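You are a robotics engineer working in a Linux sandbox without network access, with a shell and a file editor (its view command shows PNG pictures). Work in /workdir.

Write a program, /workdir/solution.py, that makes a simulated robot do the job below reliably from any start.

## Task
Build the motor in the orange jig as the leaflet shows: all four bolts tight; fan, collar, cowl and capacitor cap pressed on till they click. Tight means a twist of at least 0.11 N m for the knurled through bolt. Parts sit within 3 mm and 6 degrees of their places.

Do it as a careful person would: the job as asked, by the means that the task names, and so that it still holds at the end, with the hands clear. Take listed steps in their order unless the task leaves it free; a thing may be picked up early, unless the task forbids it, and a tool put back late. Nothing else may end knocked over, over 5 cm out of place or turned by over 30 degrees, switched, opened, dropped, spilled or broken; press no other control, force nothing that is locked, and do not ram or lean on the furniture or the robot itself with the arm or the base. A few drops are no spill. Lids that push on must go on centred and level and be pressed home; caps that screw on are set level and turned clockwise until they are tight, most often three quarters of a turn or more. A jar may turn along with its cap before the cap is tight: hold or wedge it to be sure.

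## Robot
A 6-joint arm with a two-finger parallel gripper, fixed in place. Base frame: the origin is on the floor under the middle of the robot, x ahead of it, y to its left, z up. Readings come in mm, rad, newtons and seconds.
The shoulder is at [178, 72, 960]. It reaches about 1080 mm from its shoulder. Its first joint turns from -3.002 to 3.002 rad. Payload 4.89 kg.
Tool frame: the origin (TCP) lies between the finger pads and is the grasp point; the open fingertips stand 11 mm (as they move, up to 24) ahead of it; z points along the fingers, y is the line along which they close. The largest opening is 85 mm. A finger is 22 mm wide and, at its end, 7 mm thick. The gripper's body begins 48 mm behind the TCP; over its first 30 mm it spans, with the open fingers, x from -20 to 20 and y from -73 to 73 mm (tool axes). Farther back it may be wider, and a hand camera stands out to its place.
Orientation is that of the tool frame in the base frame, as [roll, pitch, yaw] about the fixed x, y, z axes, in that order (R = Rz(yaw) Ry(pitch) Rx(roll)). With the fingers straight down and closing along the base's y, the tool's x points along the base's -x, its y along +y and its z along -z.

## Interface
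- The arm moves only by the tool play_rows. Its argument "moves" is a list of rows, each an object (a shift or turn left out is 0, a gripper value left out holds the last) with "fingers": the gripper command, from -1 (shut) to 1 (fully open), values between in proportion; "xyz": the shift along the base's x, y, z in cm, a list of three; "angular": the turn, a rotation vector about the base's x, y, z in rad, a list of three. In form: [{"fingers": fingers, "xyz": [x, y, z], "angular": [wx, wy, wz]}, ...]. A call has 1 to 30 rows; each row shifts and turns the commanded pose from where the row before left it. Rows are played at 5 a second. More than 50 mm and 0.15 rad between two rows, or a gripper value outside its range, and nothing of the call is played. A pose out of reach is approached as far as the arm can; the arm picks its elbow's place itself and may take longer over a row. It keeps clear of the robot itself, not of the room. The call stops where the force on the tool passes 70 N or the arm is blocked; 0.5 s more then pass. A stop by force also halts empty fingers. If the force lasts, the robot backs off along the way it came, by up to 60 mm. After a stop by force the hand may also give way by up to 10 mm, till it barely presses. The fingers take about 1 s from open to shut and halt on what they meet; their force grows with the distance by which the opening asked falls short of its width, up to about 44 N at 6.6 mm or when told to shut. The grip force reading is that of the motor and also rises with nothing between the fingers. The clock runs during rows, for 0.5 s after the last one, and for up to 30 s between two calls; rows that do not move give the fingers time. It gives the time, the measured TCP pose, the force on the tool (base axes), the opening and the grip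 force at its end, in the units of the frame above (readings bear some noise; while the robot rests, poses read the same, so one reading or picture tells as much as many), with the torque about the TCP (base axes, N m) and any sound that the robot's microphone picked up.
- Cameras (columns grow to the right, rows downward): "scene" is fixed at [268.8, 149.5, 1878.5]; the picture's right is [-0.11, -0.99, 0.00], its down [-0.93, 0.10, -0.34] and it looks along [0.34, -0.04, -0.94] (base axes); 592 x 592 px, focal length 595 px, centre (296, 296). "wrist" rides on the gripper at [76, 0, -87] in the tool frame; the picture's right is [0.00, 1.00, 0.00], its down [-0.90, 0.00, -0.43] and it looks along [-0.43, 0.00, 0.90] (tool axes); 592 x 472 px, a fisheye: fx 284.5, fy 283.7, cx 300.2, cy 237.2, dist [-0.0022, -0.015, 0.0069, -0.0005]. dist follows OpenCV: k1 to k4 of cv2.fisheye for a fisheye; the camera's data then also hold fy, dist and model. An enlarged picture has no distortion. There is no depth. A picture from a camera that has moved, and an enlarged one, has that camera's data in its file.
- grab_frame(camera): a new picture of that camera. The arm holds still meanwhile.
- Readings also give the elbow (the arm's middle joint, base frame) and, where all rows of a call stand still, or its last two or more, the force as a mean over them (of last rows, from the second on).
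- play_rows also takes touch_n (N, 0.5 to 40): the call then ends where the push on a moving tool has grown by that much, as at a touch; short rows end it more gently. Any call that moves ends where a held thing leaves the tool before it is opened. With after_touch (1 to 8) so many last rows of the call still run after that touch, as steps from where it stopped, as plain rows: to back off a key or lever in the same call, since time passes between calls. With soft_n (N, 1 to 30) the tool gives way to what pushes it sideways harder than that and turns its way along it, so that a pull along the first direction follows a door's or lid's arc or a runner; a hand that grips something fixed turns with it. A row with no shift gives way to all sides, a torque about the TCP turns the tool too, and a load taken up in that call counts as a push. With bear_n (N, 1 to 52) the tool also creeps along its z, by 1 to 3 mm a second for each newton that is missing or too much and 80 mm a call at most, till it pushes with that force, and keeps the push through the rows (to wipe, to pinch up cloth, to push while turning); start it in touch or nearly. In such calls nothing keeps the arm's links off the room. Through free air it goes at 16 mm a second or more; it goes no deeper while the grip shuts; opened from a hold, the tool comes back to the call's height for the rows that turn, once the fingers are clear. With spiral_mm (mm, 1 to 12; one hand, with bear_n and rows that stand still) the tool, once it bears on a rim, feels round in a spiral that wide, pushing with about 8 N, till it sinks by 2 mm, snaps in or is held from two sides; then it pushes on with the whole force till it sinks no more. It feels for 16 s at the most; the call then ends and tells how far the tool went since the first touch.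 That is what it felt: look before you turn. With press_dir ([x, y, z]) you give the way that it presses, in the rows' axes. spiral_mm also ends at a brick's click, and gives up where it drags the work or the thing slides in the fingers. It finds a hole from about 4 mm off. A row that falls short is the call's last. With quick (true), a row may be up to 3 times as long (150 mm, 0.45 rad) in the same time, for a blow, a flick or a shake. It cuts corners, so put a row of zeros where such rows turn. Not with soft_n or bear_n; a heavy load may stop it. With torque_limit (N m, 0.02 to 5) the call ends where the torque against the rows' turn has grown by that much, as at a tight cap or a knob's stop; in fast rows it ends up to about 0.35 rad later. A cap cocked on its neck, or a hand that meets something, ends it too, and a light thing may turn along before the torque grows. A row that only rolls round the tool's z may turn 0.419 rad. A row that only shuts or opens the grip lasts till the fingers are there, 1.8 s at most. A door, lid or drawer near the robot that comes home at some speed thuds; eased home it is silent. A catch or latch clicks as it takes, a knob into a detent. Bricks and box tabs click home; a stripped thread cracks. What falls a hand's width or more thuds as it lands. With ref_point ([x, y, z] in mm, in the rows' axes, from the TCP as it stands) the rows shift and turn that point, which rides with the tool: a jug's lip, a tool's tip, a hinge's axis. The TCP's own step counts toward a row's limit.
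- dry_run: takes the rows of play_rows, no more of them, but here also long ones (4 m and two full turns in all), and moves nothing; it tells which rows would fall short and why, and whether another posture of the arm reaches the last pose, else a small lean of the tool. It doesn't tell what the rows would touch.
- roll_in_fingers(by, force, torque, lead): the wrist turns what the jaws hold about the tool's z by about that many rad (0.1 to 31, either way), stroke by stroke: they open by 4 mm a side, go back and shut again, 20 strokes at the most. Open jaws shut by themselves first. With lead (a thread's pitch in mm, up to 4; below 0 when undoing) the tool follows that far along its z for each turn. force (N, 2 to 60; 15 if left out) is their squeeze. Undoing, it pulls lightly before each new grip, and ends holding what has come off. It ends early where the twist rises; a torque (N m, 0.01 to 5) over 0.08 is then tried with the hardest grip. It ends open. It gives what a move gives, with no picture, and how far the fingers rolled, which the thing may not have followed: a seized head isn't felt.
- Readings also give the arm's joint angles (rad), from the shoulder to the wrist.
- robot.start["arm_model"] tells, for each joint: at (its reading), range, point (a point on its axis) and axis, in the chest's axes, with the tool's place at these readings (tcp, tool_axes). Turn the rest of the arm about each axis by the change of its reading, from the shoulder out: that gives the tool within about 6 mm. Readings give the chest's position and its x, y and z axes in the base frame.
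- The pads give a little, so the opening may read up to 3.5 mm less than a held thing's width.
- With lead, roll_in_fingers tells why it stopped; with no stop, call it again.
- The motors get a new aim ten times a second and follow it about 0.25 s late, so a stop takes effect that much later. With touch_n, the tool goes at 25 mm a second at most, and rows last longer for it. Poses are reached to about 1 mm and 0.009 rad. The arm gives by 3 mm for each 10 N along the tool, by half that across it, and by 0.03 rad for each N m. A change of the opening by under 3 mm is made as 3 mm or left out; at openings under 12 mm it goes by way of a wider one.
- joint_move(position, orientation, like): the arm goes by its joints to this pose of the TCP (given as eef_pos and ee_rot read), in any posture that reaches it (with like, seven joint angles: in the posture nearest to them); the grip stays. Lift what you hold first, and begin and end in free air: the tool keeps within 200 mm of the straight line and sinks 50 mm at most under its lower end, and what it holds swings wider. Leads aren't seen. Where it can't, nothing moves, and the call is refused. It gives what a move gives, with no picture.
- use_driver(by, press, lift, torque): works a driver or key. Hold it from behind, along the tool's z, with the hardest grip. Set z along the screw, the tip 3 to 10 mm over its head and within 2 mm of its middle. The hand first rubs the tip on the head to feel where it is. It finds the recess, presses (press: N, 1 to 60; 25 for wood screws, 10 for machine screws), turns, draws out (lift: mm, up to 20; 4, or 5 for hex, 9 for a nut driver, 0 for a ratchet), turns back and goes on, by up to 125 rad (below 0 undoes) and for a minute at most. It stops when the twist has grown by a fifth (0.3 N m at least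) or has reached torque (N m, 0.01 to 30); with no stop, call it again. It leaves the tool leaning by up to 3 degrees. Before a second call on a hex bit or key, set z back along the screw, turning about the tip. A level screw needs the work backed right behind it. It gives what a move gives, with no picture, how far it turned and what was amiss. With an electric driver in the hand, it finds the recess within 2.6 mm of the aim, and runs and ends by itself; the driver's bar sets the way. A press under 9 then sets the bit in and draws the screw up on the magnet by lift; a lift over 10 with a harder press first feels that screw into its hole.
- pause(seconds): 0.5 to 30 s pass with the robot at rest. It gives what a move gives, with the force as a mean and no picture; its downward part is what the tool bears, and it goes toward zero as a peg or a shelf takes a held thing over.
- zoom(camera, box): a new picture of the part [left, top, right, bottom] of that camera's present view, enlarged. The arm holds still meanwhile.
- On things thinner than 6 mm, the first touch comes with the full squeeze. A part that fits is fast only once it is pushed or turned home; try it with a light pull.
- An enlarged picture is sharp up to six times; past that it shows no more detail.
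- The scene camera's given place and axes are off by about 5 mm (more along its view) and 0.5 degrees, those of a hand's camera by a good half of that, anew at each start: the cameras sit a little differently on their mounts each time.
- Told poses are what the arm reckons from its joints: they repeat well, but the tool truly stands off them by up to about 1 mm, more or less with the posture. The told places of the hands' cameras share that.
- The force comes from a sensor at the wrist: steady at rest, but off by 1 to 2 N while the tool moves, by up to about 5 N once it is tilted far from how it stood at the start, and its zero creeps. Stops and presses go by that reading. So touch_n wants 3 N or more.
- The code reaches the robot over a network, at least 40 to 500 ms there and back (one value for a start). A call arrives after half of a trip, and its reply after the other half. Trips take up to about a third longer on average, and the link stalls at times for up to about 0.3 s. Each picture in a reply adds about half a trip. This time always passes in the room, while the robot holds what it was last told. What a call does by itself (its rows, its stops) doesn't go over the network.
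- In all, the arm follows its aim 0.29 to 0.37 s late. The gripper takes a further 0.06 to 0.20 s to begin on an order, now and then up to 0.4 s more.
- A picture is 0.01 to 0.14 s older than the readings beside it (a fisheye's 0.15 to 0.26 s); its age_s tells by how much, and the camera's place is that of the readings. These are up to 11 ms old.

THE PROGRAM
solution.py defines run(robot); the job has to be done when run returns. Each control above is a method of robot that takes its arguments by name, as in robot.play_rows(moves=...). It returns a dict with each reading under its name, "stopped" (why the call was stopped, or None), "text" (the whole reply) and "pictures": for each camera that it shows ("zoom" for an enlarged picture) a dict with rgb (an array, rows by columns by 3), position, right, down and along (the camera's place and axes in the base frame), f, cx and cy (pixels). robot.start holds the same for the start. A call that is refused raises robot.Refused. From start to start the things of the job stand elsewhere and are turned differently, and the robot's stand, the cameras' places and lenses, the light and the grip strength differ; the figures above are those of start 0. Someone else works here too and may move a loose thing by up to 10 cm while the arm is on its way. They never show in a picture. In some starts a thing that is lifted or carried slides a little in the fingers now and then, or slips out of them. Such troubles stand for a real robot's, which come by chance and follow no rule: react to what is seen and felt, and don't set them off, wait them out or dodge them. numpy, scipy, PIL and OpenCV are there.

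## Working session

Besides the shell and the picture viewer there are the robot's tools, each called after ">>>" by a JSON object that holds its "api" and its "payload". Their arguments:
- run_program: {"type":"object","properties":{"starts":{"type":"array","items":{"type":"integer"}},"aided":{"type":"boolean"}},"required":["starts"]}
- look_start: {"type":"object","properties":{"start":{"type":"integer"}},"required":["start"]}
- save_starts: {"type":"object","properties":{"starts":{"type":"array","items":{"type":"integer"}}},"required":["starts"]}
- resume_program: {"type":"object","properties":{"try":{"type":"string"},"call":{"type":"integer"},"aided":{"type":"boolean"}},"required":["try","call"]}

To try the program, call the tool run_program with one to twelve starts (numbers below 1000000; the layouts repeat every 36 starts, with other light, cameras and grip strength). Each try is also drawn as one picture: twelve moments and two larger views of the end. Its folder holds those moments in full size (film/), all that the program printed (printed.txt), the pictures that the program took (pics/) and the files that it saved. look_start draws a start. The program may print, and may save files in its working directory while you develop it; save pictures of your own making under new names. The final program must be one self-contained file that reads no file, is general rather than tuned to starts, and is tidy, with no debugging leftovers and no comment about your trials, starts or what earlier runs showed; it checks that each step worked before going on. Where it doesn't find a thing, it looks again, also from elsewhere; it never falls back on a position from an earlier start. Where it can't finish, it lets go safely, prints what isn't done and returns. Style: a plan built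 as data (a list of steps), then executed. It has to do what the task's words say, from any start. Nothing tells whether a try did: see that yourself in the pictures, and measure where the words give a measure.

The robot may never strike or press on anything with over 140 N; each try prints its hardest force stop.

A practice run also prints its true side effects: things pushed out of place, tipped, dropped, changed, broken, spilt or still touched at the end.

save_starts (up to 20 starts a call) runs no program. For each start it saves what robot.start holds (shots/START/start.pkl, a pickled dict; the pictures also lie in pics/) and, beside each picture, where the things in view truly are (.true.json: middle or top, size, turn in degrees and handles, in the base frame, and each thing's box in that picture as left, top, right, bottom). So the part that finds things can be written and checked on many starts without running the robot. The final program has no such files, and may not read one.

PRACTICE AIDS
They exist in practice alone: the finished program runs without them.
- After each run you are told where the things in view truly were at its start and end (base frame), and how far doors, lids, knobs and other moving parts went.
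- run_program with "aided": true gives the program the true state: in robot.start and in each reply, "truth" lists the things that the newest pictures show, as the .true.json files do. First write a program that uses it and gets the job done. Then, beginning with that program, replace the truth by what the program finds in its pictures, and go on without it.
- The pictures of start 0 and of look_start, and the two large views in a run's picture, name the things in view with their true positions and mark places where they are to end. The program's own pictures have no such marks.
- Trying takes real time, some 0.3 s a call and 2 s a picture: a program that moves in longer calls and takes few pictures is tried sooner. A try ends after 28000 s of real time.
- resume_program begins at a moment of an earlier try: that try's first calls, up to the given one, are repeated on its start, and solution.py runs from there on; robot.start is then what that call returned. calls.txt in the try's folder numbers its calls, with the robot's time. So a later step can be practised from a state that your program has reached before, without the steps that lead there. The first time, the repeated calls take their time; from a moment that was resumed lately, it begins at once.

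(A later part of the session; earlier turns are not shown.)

View /tmp/ends47.png

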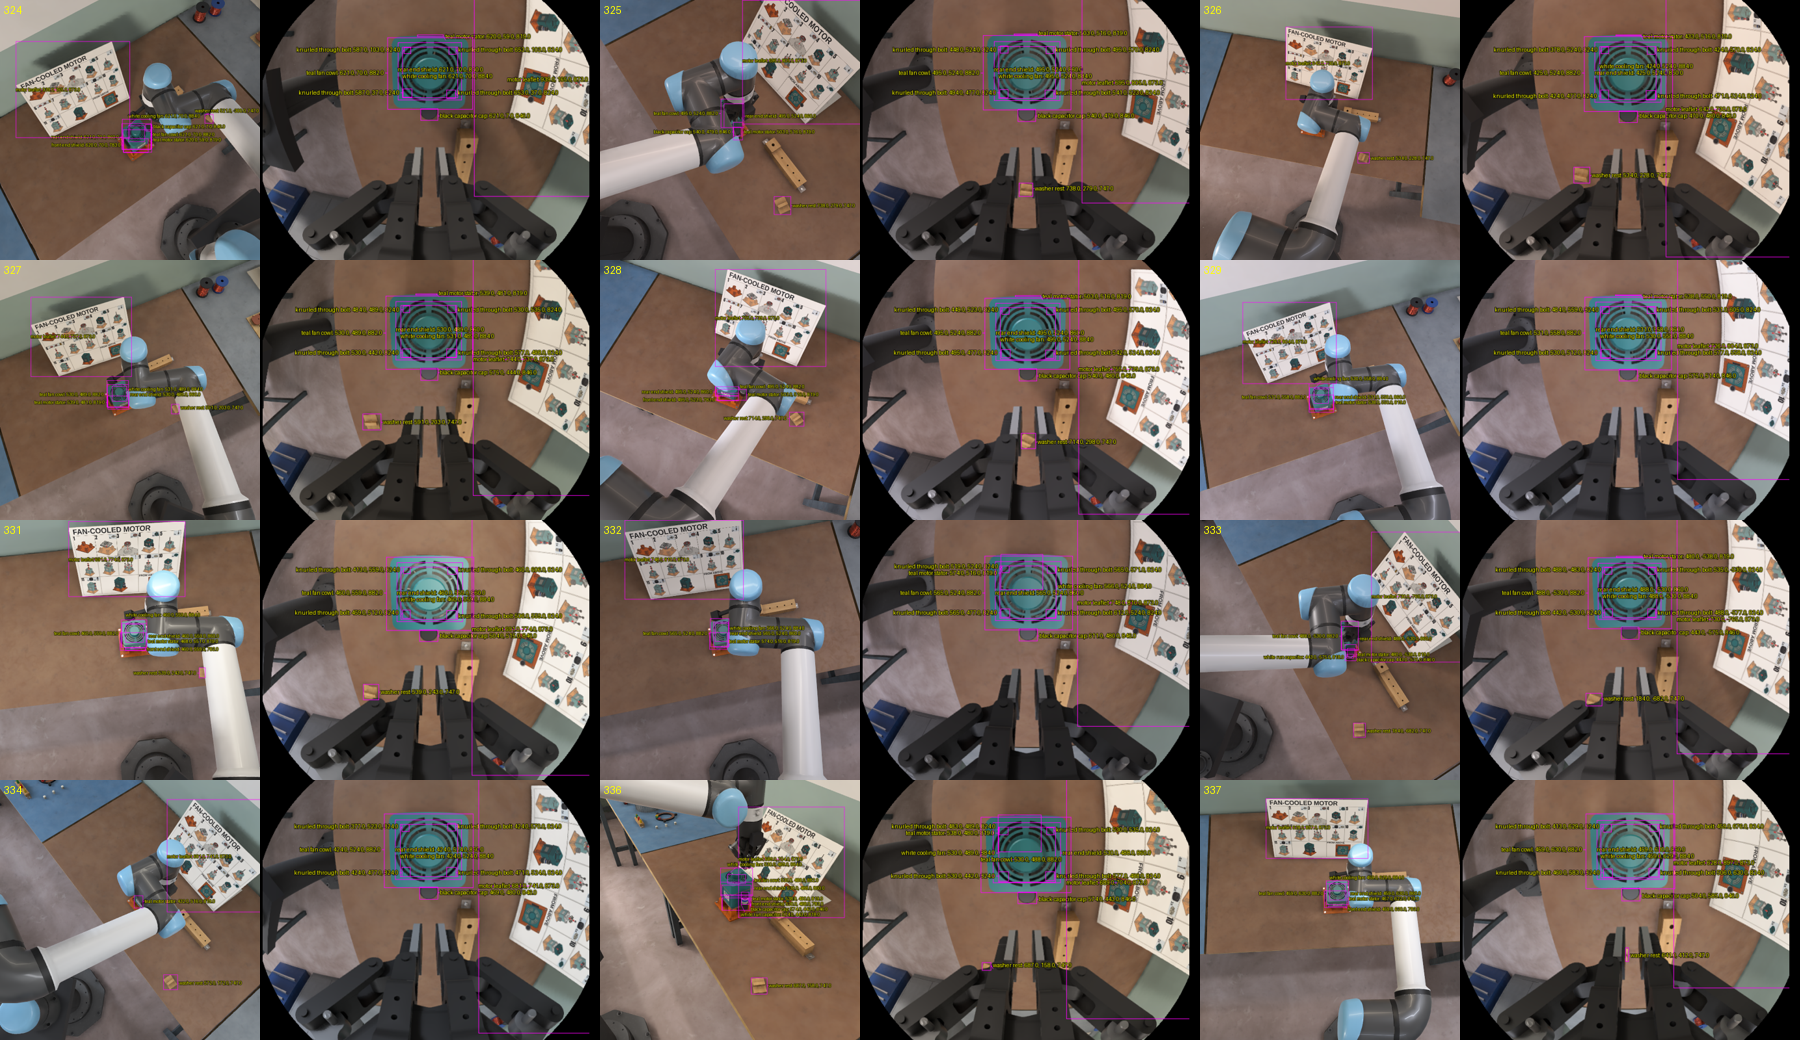

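>>> {"api": "run_program", "payload": {"starts": [338,339,341,342,343,344,345,346,347,349,350,351], "aided": false}}

```text
start 338: the program ran to its end; ended at 1179 s after 437 calls; force stops 0; side effects: none; picture: runs/048_start338/film.png
truly, at the start (base frame, mm): front end shield middle [404.0, 578.0, 749.0], turned 85.0 degrees; ball bearing middle [435.0, 458.0, 744.0], turned -131.0 degrees; teal motor stator middle [462.0, 812.0, 777.0], turned 134.0 degrees; motor rotor middle [553.0, 451.0, 760.0], turned -139.0 degrees; brass spacer sleeve middle [840.0, 375.0, 749.0], turned -86.0 degrees; ball bearing middle [530.0, 383.0, 744.0], turned -128.0 degrees; red fibre washer middle [678.0, 364.0, 755.0], turned -19.0 degrees; rear end shield middle [205.0, 774.0, 750.0], turned -15.0 degrees; white run capacitor middle [660.0, 488.0, 767.0], turned 70.0 degrees; knurled through bolt middle [747.0, 540.0, 790.0], turned -45.0 degrees; knurled through bolt middle [769.0, 518.0, 790.0], turned -45.0 degrees; knurled through bolt middle [792.0, 495.0, 790.0], turned -45.0 degrees; knurled through bolt middle [815.0, 472.0, 790.0], turned -45.0 degrees; white cooling fan middle [762.0, 285.0, 751.0], turned 133.0 degrees; black fan collar middle [767.0, 409.0, 744.0], turned 73.0 degrees; teal fan cowl middle [333.0, 958.0, 769.0], turned -165.0 degrees
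truly, at the end (base frame, mm): front end shield middle [530.0, 630.0, 783.0], turned 45.0 degrees; teal motor stator middle [538.0, 622.0, 819.0], turned -45.0 degrees; rear end shield middle [530.0, 630.0, 860.0], turned -45.0 degrees; white run capacitor middle [575.0, 586.0, 818.0], turned 177.0 degrees; knurled through bolt middle [577.0, 630.0, 824.0], turned 11.0 degrees; knurled through bolt middle [530.0, 676.0, 824.0], turned 15.0 degrees; knurled through bolt middle [484.0, 630.0, 824.0], turned 5.0 degrees; knurled through bolt middle [530.0, 583.0, 824.0], turned -43.0 degrees; white cooling fan middle [531.0, 630.0, 884.0], turned 155.0 degrees; teal fan cowl middle [530.0, 630.0, 882.0], turned 134.0 degrees; black capacitor cap middle [575.0, 586.0, 846.0], turned 0.0 degrees; motor leaflet middle [737.0, 811.0, 873.0], turned -39.0 degrees; washer rest middle [678.0, 364.0, 747.0], turned -19.0 degrees
fan: the fan is not where it was
The motor is built.

start 339: the program ran to its end; ended at 1346 s after 490 calls; force stops 0; side effects: none; picture: runs/048_start339/film.png
truly, at the start (base frame, mm): front end shield middle [372.0, 636.0, 749.0], turned -149.0 degrees; ball bearing middle [647.0, 701.0, 744.0], turned 57.0 degrees; teal motor stator middle [448.0, 829.0, 777.0], turned 54.0 degrees; motor rotor middle [601.0, 432.0, 760.0], turned 117.0 degrees; brass spacer sleeve middle [648.0, 385.0, 749.0], turned 49.0 degrees; ball bearing middle [716.0, 435.0, 744.0], turned 31.0 degrees; red fibre washer middle [712.0, 285.0, 755.0], turned -18.0 degrees; rear end shield middle [272.0, 729.0, 750.0], turned -114.0 degrees; white run capacitor middle [620.0, 652.0, 767.0], turned -160.0 degrees; knurled through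 bolt middle [782.0, 505.0, 790.0], turned -45.0 degrees; knurled through bolt middle [805.0, 482.0, 790.0], turned -45.0 degrees; knurled through bolt middle [827.0, 460.0, 790.0], turned -45.0 degrees; knurled through bolt middle [850.0, 437.0, 790.0], turned -45.0 degrees; white cooling fan middle [437.0, 543.0, 751.0], turned -70.0 degrees; black fan collar middle [464.0, 430.0, 744.0], turned -135.0 degrees; teal fan cowl middle [345.0, 948.0, 769.0], turned 100.0 degrees
truly, at the end (base frame, mm): front end shield middle [565.0, 594.0, 783.0], turned -135.0 degrees; teal motor stator middle [574.0, 586.0, 819.0], turned -46.0 degrees; rear end shield middle [566.0, 594.0, 860.0], turned -136.0 degrees; white run capacitor middle [610.0, 549.0, 818.0], turned -71.0 degrees; knurled through bolt middle [612.0, 594.0, 824.0], turned -7.0 degrees; knurled through bolt middle [566.0, 641.0, 824.0], turned -13.0 degrees; knurled through bolt middle [519.0, 594.0, 824.0], turned 2.0 degrees; knurled through bolt middle [565.0, 548.0, 824.0], turned -40.0 degrees; white cooling fan middle [566.0, 594.0, 884.0], turned -71.0 degrees; teal fan cowl middle [566.0, 594.0, 882.0], turned 45.0 degrees; black capacitor cap middle [610.0, 549.0, 846.0], turned 57.0 degrees; motor leaflet middle [825.0, 747.0, 873.0], turned -49.0 degrees; washer rest middle [712.0, 285.0, 747.0], turned -18.0 degrees
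cowl: the cowl does not click
The motor is built.

start 341: the program ran to its end; ended at 2984 s after 1232 calls; force stops 0; side effects: none; picture: runs/048_start341/film.png
truly, at the start (base frame, mm): front end shield middle [614.0, 425.0, 749.0], turned 25.0 degrees; ball bearing middle [438.0, 622.0, 744.0], turned -26.0 degrees; teal motor stator middle [558.0, 696.0, 777.0], turned 73.0 degrees; motor rotor middle [670.0, 323.0, 760.0], turned 135.0 degrees; brass spacer sleeve middle [756.0, 390.0, 749.0], turned -152.0 degrees; ball bearing middle [762.0, 152.0, 744.0], turned 13.0 degrees; red fibre washer middle [702.0, 246.0, 755.0], turned -50.0 degrees; rear end shield middle [332.0, 694.0, 750.0], turned 54.0 degrees; white run capacitor middle [806.0, 217.0, 767.0], turned 135.0 degrees; knurled through bolt middle [817.0, 470.0, 790.0], turned -45.0 degrees; knurled through bolt middle [840.0, 447.0, 790.0], turned -45.0 degrees; knurled through bolt middle [863.0, 425.0, 790.0], turned -45.0 degrees; knurled through bolt middle [885.0, 402.0, 790.0], turned -45.0 degrees; white cooling fan middle [715.0, 590.0, 751.0], turned 10.0 degrees; black fan collar middle [947.0, 500.0, 744.0], turned 98.0 degrees; teal fan cowl middle [512.0, 907.0, 769.0], turned -134.0 degrees
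truly, at the end (base frame, mm): front end shield middle [601.0, 559.0, 783.0], turned 45.0 degrees; teal motor stator middle [609.0, 551.0, 819.0], turned -45.0 degrees; motor rotor middle [601.0, 559.0, 826.0], turned 148.0 degrees; rear end shield middle [601.0, 559.0, 860.0], turned 45.0 degrees; white run capacitor middle [806.0, 217.0, 767.0], turned 135.0 degrees; knurled through bolt middle [706.0, 540.0, 746.0], turned 174.0 degrees; knurled through bolt middle [840.0, 447.0, 790.0], turned -45.0 degrees; knurled through bolt middle [863.0, 425.0, 790.0], turned -45.0 degrees; knurled through bolt middle [885.0, 402.0, 790.0], turned -45.0 degrees; white cooling fan middle [717.0, 592.0, 751.0], turned 12.0 degrees; black fan collar middle [947.0, 500.0, 744.0], turned 98.0 degrees; teal fan cowl middle [512.0, 907.0, 769.0], turned -134.0 degrees; black capacitor cap middle [564.0, 336.0, 747.0], turned 164.0 degrees
bolt 1: a part slipped out of the fingers
bolt 1: not to be seen: bolt
bolt 1: not to be seen: bolt
bolt 1: not to be seen: bolt
bolt 1: not to be seen: bolt
bolt 1: not to be seen: bolt
bolt 1: not to be seen: bolt
Not done: bolt 1, bolt 2, bolt 3, bolt 4, bolt 1 tight, bolt 3 tight, bolt 2 tight, bolt 4 tight, fan, collar, cowl, capacitor, capacitor cap, hands clear

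start 342: the program ran to its end; ended at 1178 s after 422 calls; force stops 0; side effects: none; picture: runs/048_start342/film.png
truly, at the start (base frame, mm): front end shield middle [437.0, 507.0, 749.0], turned -89.0 degrees; ball bearing middle [806.0, 288.0, 744.0], turned -131.0 degrees; teal motor stator middle [458.0, 710.0, 777.0], turned 73.0 degrees; motor rotor middle [666.0, 259.0, 760.0], turned 65.0 degrees; brass spacer sleeve middle [914.0, 262.0, 749.0], turned -128.0 degrees; ball bearing middle [788.0, 523.0, 744.0], turned 53.0 degrees; red fibre washer middle [722.0, 220.0, 755.0], turned -48.0 degrees; rear end shield middle [303.0, 600.0, 750.0], turned -97.0 degrees; white run capacitor middle [680.0, 565.0, 767.0], turned -129.0 degrees; knurled through bolt middle [817.0, 399.0, 790.0], turned -45.0 degrees; knurled through bolt middle [840.0, 377.0, 790.0], turned -45.0 degrees; knurled through bolt middle [863.0, 354.0, 790.0], turned -45.0 degrees; knurled through bolt middle [885.0, 331.0, 790.0], turned -45.0 degrees; white cooling fan middle [681.0, 420.0, 751.0], turned 7.0 degrees; black fan collar middle [739.0, 347.0, 744.0], turned 46.0 degrees; teal fan cowl middle [331.0, 822.0, 769.0], turned -12.0 degrees
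truly, at the end (base frame, mm): front end shield middle [601.0, 488.0, 783.0], turned -135.0 degrees; teal motor stator middle [609.0, 481.0, 819.0], turned -45.0 degrees; rear end shield middle [601.0, 489.0, 860.0], turned -134.0 degrees; white run capacitor middle [646.0, 444.0, 818.0], turned 79.0 degrees; knurled through bolt middle [647.0, 489.0, 824.0], turned -14.0 degrees; knurled through bolt middle [600.0, 535.0, 824.0], turned 11.0 degrees; knurled through bolt middle [554.0, 488.0, 824.0], turned -14.0 degrees; knurled through bolt middle [601.0, 442.0, 824.0], turned -47.0 degrees; white cooling fan middle [601.0, 489.0, 884.0], turned -99.0 degrees; teal fan cowl middle [601.0, 489.0, 882.0], turned -45.0 degrees; black capacitor cap middle [646.0, 444.0, 846.0], turned 117.0 degrees; motor leaflet middle [844.0, 671.0, 873.0], turned -44.0 degrees; washer rest middle [722.0, 220.0, 747.0], turned -48.0 degrees
The motor is built.

start 343: the program ran to its end; ended at 1323 s after 438 calls; force stops 0; side effects: none; picture: runs/048_start343/film.png
truly, at the start (base frame, mm): front end shield middle [599.0, -48.0, 749.0], turned 7.0 degrees; ball bearing middle [656.0, -522.0, 744.0], turned 107.0 degrees; teal motor stator middle [780.0, -96.0, 777.0], turned 132.0 degrees; motor rotor middle [634.0, -282.0, 760.0], turned -94.0 degrees; brass spacer sleeve middle [693.0, -254.0, 749.0], turned 59.0 degrees; ball bearing middle [686.0, -405.0, 744.0], turned -127.0 degrees; red fibre washer middle [506.0, -494.0, 755.0], turned -66.0 degrees; rear end shield middle [601.0, 111.0, 750.0], turned -150.0 degrees; white run capacitor middle [623.0, -451.0, 767.0], turned 15.0 degrees; knurled through bolt middle [760.0, -396.0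, 790.0], turned -90.0 degrees; knurled through bolt middle [760.0, -428.0, 790.0], turned -90.0 degrees; knurled through bolt middle [760.0, -460.0, 790.0], turned -90.0 degrees; knurled through bolt middle [760.0, -492.0, 790.0], turned -90.0 degrees; white cooling fan middle [548.0, -193.0, 751.0], turned -79.0 degrees; black fan collar middle [631.0, -367.0, 744.0], turned 83.0 degrees; teal fan cowl middle [851.0, 153.0, 769.0], turned -85.0 degrees
truly, at the end (base frame, mm): front end shield middle [670.0, -180.0, 783.0], turned -1.0 degrees; teal motor stator middle [670.0, -191.0, 819.0], turned -90.0 degrees; rear end shield middle [670.0, -180.0, 860.0], turned 179.0 degrees; white run capacitor middle [670.0, -243.0, 818.0], turned 150.0 degrees; knurled through bolt middle [703.0, -214.0, 824.0], turned -55.0 degrees; knurled through bolt middle [703.0, -148.0, 824.0], turned -71.0 degrees; knurled through bolt middle [637.0, -147.0, 824.0], turned -70.0 degrees; knurled through bolt middle [637.0, -213.0, 824.0], turned -89.0 degrees; white cooling fan middle [671.0, -180.0, 884.0], turned -78.0 degrees; teal fan cowl middle [670.0, -180.0, 882.0], turned -90.0 degrees; black capacitor cap middle [670.0, -243.0, 846.0], turned -170.0 degrees; motor leaflet middle [986.0, -184.0, 873.0], turned -88.0 degrees; washer rest middle [506.0, -494.0, 747.0], turned -66.0 degrees
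The motor is built.

start 344: the program ran to its end; ended at 1279 s after 448 calls; force stops 0; side effects: none; picture: runs/048_start344/film.png
truly, at the start (base frame, mm): front end shield middle [249.0, 520.0, 749.0], turned 50.0 degrees; ball bearing middle [651.0, 172.0, 744.0], turned -26.0 degrees; teal motor stator middle [460.0, 653.0, 777.0], turned -20.0 degrees; motor rotor middle [352.0, 584.0, 760.0], turned 120.0 degrees; brass spacer sleeve middle [379.0, 325.0, 749.0], turned -161.0 degrees; ball bearing middle [739.0, 196.0, 744.0], turned -149.0 degrees; red fibre washer middle [538.0, 186.0, 755.0], turned -58.0 degrees; rear end shield middle [183.0, 737.0, 750.0], turned -135.0 degrees; white run capacitor middle [372.0, 395.0, 767.0], turned 31.0 degrees; knurled through bolt middle [641.0, 434.0, 790.0], turned -45.0 degrees; knurled through bolt middle [663.0, 412.0, 790.0], turned -45.0 degrees; knurled through bolt middle [686.0, 389.0, 790.0], turned -45.0 degrees; knurled through bolt middle [709.0, 366.0, 790.0], turned -45.0 degrees; white cooling fan middle [551.0, 326.0, 751.0], turned -100.0 degrees; black fan collar middle [590.0, 238.0, 744.0], turned -143.0 degrees; teal fan cowl middle [299.0, 934.0, 769.0], turned -159.0 degrees
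truly, at the end (base frame, mm): front end shield middle [424.0, 524.0, 783.0], turned 45.0 degrees; teal motor stator middle [433.0, 516.0, 819.0], turned -45.0 degrees; rear end shield middle [425.0, 524.0, 860.0], turned -135.0 degrees; white run capacitor middle [470.0, 479.0, 818.0], turned 140.0 degrees; knurled through bolt middle [471.0, 524.0, 824.0], turned -5.0 degrees; knurled through bolt middle [424.0, 570.0, 824.0], turned -8.0 degrees; knurled through bolt middle [378.0, 524.0, 824.0], turned 8.0 degrees; knurled through bolt middle [424.0, 477.0, 824.0], turned -17.0 degrees; white cooling fan middle [425.0, 524.0, 884.0], turned -70.0 degrees; teal fan cowl middle [425.0, 524.0, 882.0], turned 135.0 degrees; black capacitor cap middle [470.0, 479.0, 846.0], turned -26.0 degrees; motor leaflet middle [685.0, 714.0, 873.0], turned -45.0 degrees; washer rest middle [538.0, 186.0, 747.0], turned -58.0 degrees
sleeve: a part slipped out of the fingers
The motor is built.

start 345: the program ran to its end; ended at 1271 s after 457 calls; force stops 0; side effects: none; picture: runs/048_start345/film.png
truly, at the start (base frame, mm): front end shield middle [604.0, -145.0, 749.0], turned -39.0 degrees; ball bearing middle [362.0, -455.0, 744.0], turned -57.0 degrees; teal motor stator middle [729.0, -273.0, 777.0], turned -123.0 degrees; motor rotor middle [545.0, -523.0, 760.0], turned 168.0 degrees; brass spacer sleeve middle [411.0, -341.0, 749.0], turned 130.0 degrees; ball bearing middle [254.0, -362.0, 744.0], turned 102.0 degrees; red fibre washer middle [254.0, -546.0, 755.0], turned -148.0 degrees; rear end shield middle [789.0, -35.0, 750.0], turned 138.0 degrees; white run capacitor middle [338.0, -284.0, 767.0], turned 20.0 degrees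; knurled through bolt middle [470.0, -535.0, 790.0], turned -135.0 degrees; knurled through bolt middle [447.0, -557.0, 790.0], turned -135.0 degrees; knurled through bolt middle [424.0, -580.0, 790.0], turned -135.0 degrees; knurled through bolt middle [402.0, -602.0, 790.0], turned -135.0 degrees; white cooling fan middle [641.0, -435.0, 751.0], turned -48.0 degrees; black fan collar middle [584.0, -240.0, 744.0], turned 154.0 degrees; teal fan cowl middle [922.0, -161.0, 769.0], turned -157.0 degrees
truly, at the end (base frame, mm): front end shield middle [559.0, -318.0, 783.0], turned -44.0 degrees; teal motor stator middle [551.0, -326.0, 819.0], turned -134.0 degrees; rear end shield middle [559.0, -318.0, 860.0], turned 135.0 degrees; knurled through bolt middle [559.0, -365.0, 824.0], turned -87.0 degrees; knurled through bolt middle [605.0, -318.0, 824.0], turned -89.0 degrees; knurled through bolt middle [558.0, -271.0, 824.0], turned -79.0 degrees; knurled through bolt middle [512.0, -319.0, 824.0], turned -121.0 degrees; white cooling fan middle [559.0, -318.0, 884.0], turned -19.0 degrees; teal fan cowl middle [559.0, -318.0, 882.0], turned 135.0 degrees; black capacitor cap middle [515.0, -363.0, 846.0], turned -146.0 degrees; motor leaflet middle [821.0, -522.0, 873.0], turned -132.0 degrees; washer rest middle [254.0, -546.0, 747.0], turned -148.0 degrees
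The motor is built.

start 346: the program ran to its end; ended at 1181 s after 432 calls; force stops 0; side effects: none; picture: runs/048_start346/film.png
truly, at the start (base frame, mm): front end shield middle [390.0, 658.0, 749.0], turned -53.0 degrees; ball bearing middle [350.0, 527.0, 744.0], turned -9.0 degrees; teal motor stator middle [444.0, 771.0, 777.0], turned 144.0 degrees; motor rotor middle [556.0, 649.0, 760.0], turned -66.0 degrees; brass spacer sleeve middle [659.0, 462.0, 749.0], turned -17.0 degrees; ball bearing middle [613.0, 418.0, 744.0], turned -96.0 degrees; red fibre washer middle [704.0, 272.0, 755.0], turned -80.0 degrees; rear end shield middle [216.0, 735.0, 750.0], turned -49.0 degrees; white run capacitor middle [618.0, 587.0, 767.0], turned 177.0 degrees; knurled through bolt middle [711.0, 505.0, 790.0], turned -45.0 degrees; knurled through bolt middle [734.0, 483.0, 790.0], turned -45.0 degrees; knurled through bolt middle [756.0, 460.0, 790.0], turned -45.0 degrees; knurled through bolt middle [779.0, 437.0, 790.0], turned -45.0 degrees; white cooling fan middle [466.0, 477.0, 751.0], turned 1.0 degrees; black fan collar middle [684.0, 641.0, 744.0], turned 53.0 degrees; teal fan cowl middle [321.0, 912.0, 769.0], turned -95.0 degrees
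truly, at the end (base frame, mm): front end shield middle [495.0, 594.0, 783.0], turned -46.0 degrees; teal motor stator middle [503.0, 586.0, 819.0], turned -45.0 degrees; rear end shield middle [495.0, 595.0, 860.0], turned -45.0 degrees; white run capacitor middle [539.0, 550.0, 818.0], turned -154.0 degrees; knurled through bolt middle [541.0, 594.0, 824.0], turned -7.0 degrees; knurled through bolt middle [495.0, 641.0, 824.0], turned -1.0 degrees; knurled through bolt middle [448.0, 594.0, 824.0], turned 6.0 degrees; knurled through bolt middle [494.0, 547.0, 824.0], turned -43.0 degrees; white cooling fan middle [495.0, 595.0, 884.0], turned 0.0 degrees; teal fan cowl middle [495.0, 595.0, 882.0], turned -135.0 degrees; black capacitor cap middle [539.0, 550.0, 846.0], turned 140.0 degrees; motor leaflet middle [653.0, 858.0, 873.0], turned -44.0 degrees; washer rest middle [704.0, 272.0, 747.0], turned -80.0 degrees
front bearing: the bearing is not where it was
cowl: a part slipped out of the fingers
The motor is built.

start 347: the program ran to its end; ended at 1122 s after 430 calls; force stops 0; side effects: none; picture: runs/048_start347/film.png
truly, at the start (base frame, mm): front end shield middle [211.0, 653.0, 749.0], turned 11.0 degrees; ball bearing middle [740.0, 315.0, 744.0], turned -162.0 degrees; teal motor stator middle [339.0, 724.0, 777.0], turned -63.0 degrees; motor rotor middle [320.0, 492.0, 760.0], turned 1.0 degrees; brass spacer sleeve middle [437.0, 466.0, 749.0], turned -158.0 degrees; ball bearing middle [627.0, 336.0, 744.0], turned -70.0 degrees; red fibre washer middle [586.0, 251.0, 755.0], turned -30.0 degrees; rear end shield middle [103.0, 832.0, 750.0], turned -85.0 degrees; white run capacitor middle [497.0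, 433.0, 767.0], turned 49.0 degrees; knurled through bolt middle [641.0, 505.0, 790.0], turned -45.0 degrees; knurled through bolt middle [663.0, 482.0, 790.0], turned -45.0 degrees; knurled through bolt middle [686.0, 460.0, 790.0], turned -45.0 degrees; knurled through bolt middle [709.0, 437.0, 790.0], turned -45.0 degrees; white cooling fan middle [593.0, 442.0, 751.0], turned -139.0 degrees; black fan collar middle [703.0, 248.0, 744.0], turned 131.0 degrees; teal fan cowl middle [354.0, 949.0, 769.0], turned 58.0 degrees
truly, at the end (base frame, mm): front end shield middle [424.0, 594.0, 783.0], turned -45.0 degrees; teal motor stator middle [432.0, 585.0, 819.0], turned -45.0 degrees; rear end shield middle [424.0, 593.0, 860.0], turned -135.0 degrees; white run capacitor middle [469.0, 548.0, 818.0], turned 153.0 degrees; knurled through bolt middle [471.0, 594.0, 824.0], turned -2.0 degrees; knurled through bolt middle [424.0, 640.0, 824.0], turned -1.0 degrees; knurled through bolt middle [377.0, 594.0, 824.0], turned 1.0 degrees; knurled through bolt middle [424.0, 547.0, 824.0], turned -44.0 degrees; white cooling fan middle [425.0, 593.0, 884.0], turned -124.0 degrees; teal fan cowl middle [424.0, 593.0, 882.0], turned 45.0 degrees; black capacitor cap middle [469.0, 548.0, 846.0], turned 118.0 degrees; motor leaflet middle [687.0, 675.0, 873.0], turned -47.0 degrees; washer rest middle [586.0, 251.0, 747.0], turned -30.0 degrees
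The motor is built.

start 349: the program ran to its end; ended at 1195 s after 432 calls; force stops 0; side effects: none; picture: runs/048_start349/film.png
truly, at the start (base frame, mm): front end shield middle [213.0, 684.0, 749.0], turned 53.0 degrees; ball bearing middle [577.0, 317.0, 744.0], turned -140.0 degrees; teal motor stator middle [392.0, 713.0, 777.0], turned 6.0 degrees; motor rotor middle [841.0, 281.0, 760.0], turned -126.0 degrees; brass spacer sleeve middle [649.0, 417.0, 749.0], turned -94.0 degrees; ball bearing middle [811.0, 442.0, 744.0], turned -128.0 degrees; red fibre washer middle [507.0, 295.0, 755.0], turned -36.0 degrees; rear end shield middle [337.0, 508.0, 750.0], turned -50.0 degrees; white run capacitor middle [883.0, 536.0, 767.0], turned 77.0 degrees; knurled through bolt middle [676.0, 470.0, 790.0], turned -45.0 degrees; knurled through bolt middle [699.0, 447.0, 790.0], turned -45.0 degrees; knurled through bolt middle [721.0, 424.0, 790.0], turned -45.0 degrees; knurled through bolt middle [744.0, 402.0, 790.0], turned -45.0 degrees; white cooling fan middle [545.0, 491.0, 751.0], turned -105.0 degrees; black fan collar middle [449.0, 455.0, 744.0], turned -67.0 degrees; teal fan cowl middle [119.0, 788.0, 769.0], turned -148.0 degrees
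truly, at the end (base frame, mm): front end shield middle [460.0, 559.0, 783.0], turned 45.0 degrees; teal motor stator middle [468.0, 551.0, 819.0], turned -45.0 degrees; rear end shield middle [460.0, 558.0, 860.0], turned -45.0 degrees; white run capacitor middle [505.0, 515.0, 818.0], turned -178.0 degrees; knurled through bolt middle [507.0, 559.0, 824.0], turned -2.0 degrees; knurled through bolt middle [460.0, 605.0, 824.0], turned 0.0 degrees; knurled through bolt middle [413.0, 559.0, 824.0], turned 8.0 degrees; knurled through bolt middle [460.0, 512.0, 824.0], turned -36.0 degrees; white cooling fan middle [460.0, 559.0, 884.0], turned -165.0 degrees; teal fan cowl middle [460.0, 558.0, 882.0], turned 135.0 degrees; black capacitor cap middle [505.0, 515.0, 846.0], turned -10.0 degrees; washer rest middle [507.0, 295.0, 747.0], turned -36.0 degrees; motor leaflet middle [613.0, 839.0, 873.0], turned -38.0 degrees
The motor is built.

start 350: the program ran to its end; ended at 1149 s after 408 calls; force stops 0; side effects: none; picture: runs/048_start350/film.png
truly, at the start (base frame, mm): front end shield middle [510.0, 759.0, 749.0], turned -133.0 degrees; ball bearing middle [575.0, 411.0, 744.0], turned 58.0 degrees; teal motor stator middle [362.0, 565.0, 777.0], turned 76.0 degrees; motor rotor middle [650.0, 673.0, 760.0], turned -121.0 degrees; brass spacer sleeve middle [741.0, 224.0, 749.0], turned -99.0 degrees; ball bearing middle [829.0, 332.0, 744.0], turned -34.0 degrees; red fibre washer middle [720.0, 303.0, 755.0], turned -52.0 degrees; rear end shield middle [111.0, 830.0, 750.0], turned 167.0 degrees; white run capacitor middle [616.0, 361.0, 767.0], turned 180.0 degrees; knurled through bolt middle [711.0, 505.0, 790.0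], turned -45.0 degrees; knurled through bolt middle [734.0, 483.0, 790.0], turned -45.0 degrees; knurled through bolt middle [756.0, 460.0, 790.0], turned -45.0 degrees; knurled through bolt middle [779.0, 437.0, 790.0], turned -45.0 degrees; white cooling fan middle [465.0, 471.0, 751.0], turned 53.0 degrees; black fan collar middle [572.0, 533.0, 744.0], turned 66.0 degrees; teal fan cowl middle [281.0, 778.0, 769.0], turned 4.0 degrees
truly, at the end (base frame, mm): front end shield middle [495.0, 595.0, 783.0], turned -135.0 degrees; teal motor stator middle [503.0, 587.0, 819.0], turned -45.0 degrees; rear end shield middle [495.0, 595.0, 860.0], turned 135.0 degrees; white run capacitor middle [539.0, 550.0, 818.0], turned -61.0 degrees; knurled through bolt middle [541.0, 594.0, 824.0], turned 16.0 degrees; knurled through bolt middle [495.0, 641.0, 824.0], turned 2.0 degrees; knurled through bolt middle [448.0, 595.0, 824.0], turned 0.0 degrees; knurled through bolt middle [495.0, 548.0, 824.0], turned -39.0 degrees; white cooling fan middle [495.0, 595.0, 884.0], turned 53.0 degrees; teal fan cowl middle [495.0, 595.0, 882.0], turned -45.0 degrees; black capacitor cap middle [539.0, 550.0, 846.0], turned 109.0 degrees; motor leaflet middle [732.0, 815.0, 873.0], turned -48.0 degrees
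The motor is built.

start 351: the program ran to its end; ended at 1315 s after 452 calls; force stops 0; side effects: none; picture: runs/048_start351/film.png
truly, at the start (base frame, mm): front end shield middle [281.0, 542.0, 749.0], turned 70.0 degrees; ball bearing middle [418.0, 512.0, 744.0], turned 19.0 degrees; teal motor stator middle [498.0, 618.0, 777.0], turned -28.0 degrees; motor rotor middle [925.0, 401.0, 760.0], turned 62.0 degrees; brass spacer sleeve middle [881.0, 353.0, 749.0], turned -131.0 degrees; ball bearing middle [434.0, 343.0, 744.0], turned 18.0 degrees; red fibre washer middle [638.0, 175.0, 755.0], turned -71.0 degrees; rear end shield middle [220.0, 679.0, 750.0], turned 140.0 degrees; white run capacitor middle [733.0, 245.0, 767.0], turned 178.0 degrees; knurled through bolt middle [747.0, 399.0, 790.0], turned -45.0 degrees; knurled through bolt middle [769.0, 376.0, 790.0], turned -45.0 degrees; knurled through bolt middle [792.0, 354.0, 790.0], turned -45.0 degrees; knurled through bolt middle [814.0, 331.0, 790.0], turned -45.0 degrees; white cooling fan middle [589.0, 375.0, 751.0], turned -63.0 degrees; black fan collar middle [543.0, 277.0, 744.0], turned -29.0 degrees; teal fan cowl middle [334.0, 775.0, 769.0], turned 92.0 degrees
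truly, at the end (base frame, mm): front end shield middle [531.0, 488.0, 783.0], turned 45.0 degrees; teal motor stator middle [539.0, 480.0, 819.0], turned -44.0 degrees; rear end shield middle [531.0, 488.0, 860.0], turned 136.0 degrees; white run capacitor middle [576.0, 444.0, 818.0], turned -61.0 degrees; knurled through bolt middle [577.0, 488.0, 824.0], turned -16.0 degrees; knurled through bolt middle [531.0, 535.0, 824.0], turned -6.0 degrees; knurled through bolt middle [484.0, 488.0, 824.0], turned 21.0 degrees; knurled through bolt middle [530.0, 441.0, 824.0], turned -46.0 degrees; white cooling fan middle [531.0, 488.0, 884.0], turned -79.0 degrees; teal fan cowl middle [531.0, 488.0, 882.0], turned 46.0 degrees; black capacitor cap middle [576.0, 444.0, 846.0], turned 111.0 degrees; motor leaflet middle [692.0, 727.0, 873.0], turned -35.0 degrees; washer rest middle [638.0, 175.0, 747.0], turned -71.0 degrees
washer: the washer is not where it was
The motor is built.
```

```bash
cd /workdir; wc -l src/*.py; cat rv.py | head -40; awk '{printf "%s:%s:%s  ", $1,$2,$4} END {print ""}' <(sed -n 225,330p runs/048_start341/calls.txt)
```

```text
  231 src/a_arm.py
  194 src/b_shapes.py
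  251 src/c_vision.py
  188 src/d_bench.py
  132 src/e_finder.py
   31 src/f_eye.py
  388 src/g_hands.py
  221 src/h_scout.py
  272 src/i_job.py
 1908 total
"""runview(run_dir, call) -> View with the calibrated camera; loadjob(run_dir, step)"""
import json,re,os
from devrun import *
def loadjob(run,step):
    job=pickle.load(open(f'/workdir/runs/{run}/j/{step}.pkl','rb'))[0]
    for t in job.bench.things if job.bench else []: t.__dict__.setdefault('turned',0.); t.__dict__.setdefault('in_vain',[])
    return job
def runview(run,call,screens=()):
    d=f'/workdir/runs/{run}'
    zooms=[int(l.split()[0]) for l in open(d+'/calls.txt') if 'zoom' in l]
    f=sorted(glob.glob(d+'/pics/*_zoom.json'),key=lambda p:int(os.path.basename(p).split('_')[0]))[zooms.index(call)]
    pic=json.load(open(f)); pic['rgb']=cv2.imread(f[:-4]+'png')[:,:,::-1].copy()
    pos=None
    for l in open(d+'/log.txt'):
        m=re.match(r'\s+#(\d+) \d+s .*?\[\s*(\S+)\s+(\S+)\s+(\S+)\s*\] F .* w (\S+)',l)
        if m and int(m.group(1))<call: pos=[float(m.group(k)) for k in (2,3,4)]; w=float(m.group(5))
    j0=loadjob(run,'jig'); j1=loadjob(run,'parts')
    tool=pose(pos,told_pose(pic)[:3,:3]@j0.eye.mount[:3,:3].T)
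    return View(pic,tool@j1.eye.mount,[(tool,finger_solids(w)),*screens])
225:395.3:play_rows  226:395.5:zoom  227:397.1:play_rows  228:398.8:play_rows  229:400.1:play_rows  230:400.3:zoom  231:407.2:play_rows  232:407.4:zoom  233:408.7:play_rows  234:410.2:play_rows  235:411.6:play_rows  236:416.4:play_rows  237:418.3:play_rows  238:419.9:play_rows  239:420.1:zoom  240:424.5:play_rows  241:424.7:zoom  242:426.3:play_rows  243:426.6:zoom  244:428.2:play_rows  245:429.8:play_rows  246:431.1:play_rows  247:431.3:zoom  248:437.4:play_rows  249:437.6:zoom  250:439.2:play_rows  251:443.5:play_rows  252:444.9:play_rows  253:446.6:play_rows  254:446.8:zoom  255:450.9:play_rows  256:451.1:zoom  257:452.7:play_rows  258:452.9:zoom  259:454.7:play_rows  260:456.9:play_rows  261:458.2:play_rows  262:458.4:zoom  263:463.9:play_rows  264:464.1:zoom  265:465.5:play_rows  266:470.9:play_rows  267:472.3:play_rows  268:473.9:play_rows  269:474.1:zoom  270:478.1:play_rows  271:478.3:zoom  272:480.0:play_rows  273:481.6:play_rows  274:483.2:play_rows  275:485.0:play_rows  276:485.2:zoom  277:489.2:play_rows  278:490.9:pause  279:492.4:play_rows  280:493.9:play_rows  281:497.2:play_rows  282:497.4:zoom  283:499.8:play_rows  284:500.0:zoom  285:508.7:zoom  286:509.1:zoom  287:511.8:zoom  288:517.2:play_rows  289:517.4:zoom  290:526.7:zoom  291:528.9:zoom  292:531.0:zoom  293:537.8:play_rows  294:538.0:zoom  295:546.3:zoom  296:546.7:zoom  297:547.1:zoom  298:552.4:play_rows  299:552.6:zoom  300:554.3:zoom  301:556.9:zoom  302:557.3:zoom  303:560.5:play_rows  304:560.7:zoom  305:564.3:play_rows  306:564.5:zoom  307:567.2:play_rows  308:567.4:zoom  309:569.6:zoom  310:574.9:play_rows  311:575.1:zoom  312:577.3:zoom  313:579.6:zoom  314:582.9:play_rows  315:583.1:zoom  316:585.5:zoom  317:588.6:zoom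  318:591.9:play_rows  319:592.1:zoom  320:594.4:zoom  321:597.0:zoom  322:601.6:play_rows  323:601.8:zoom  324:605.2:play_rows  325:605.4:zoom  326:609.9:play_rows  327:610.0:zoom  328:612.4:zoom  329:615.0:zoom  330:617.4:zoom  
```

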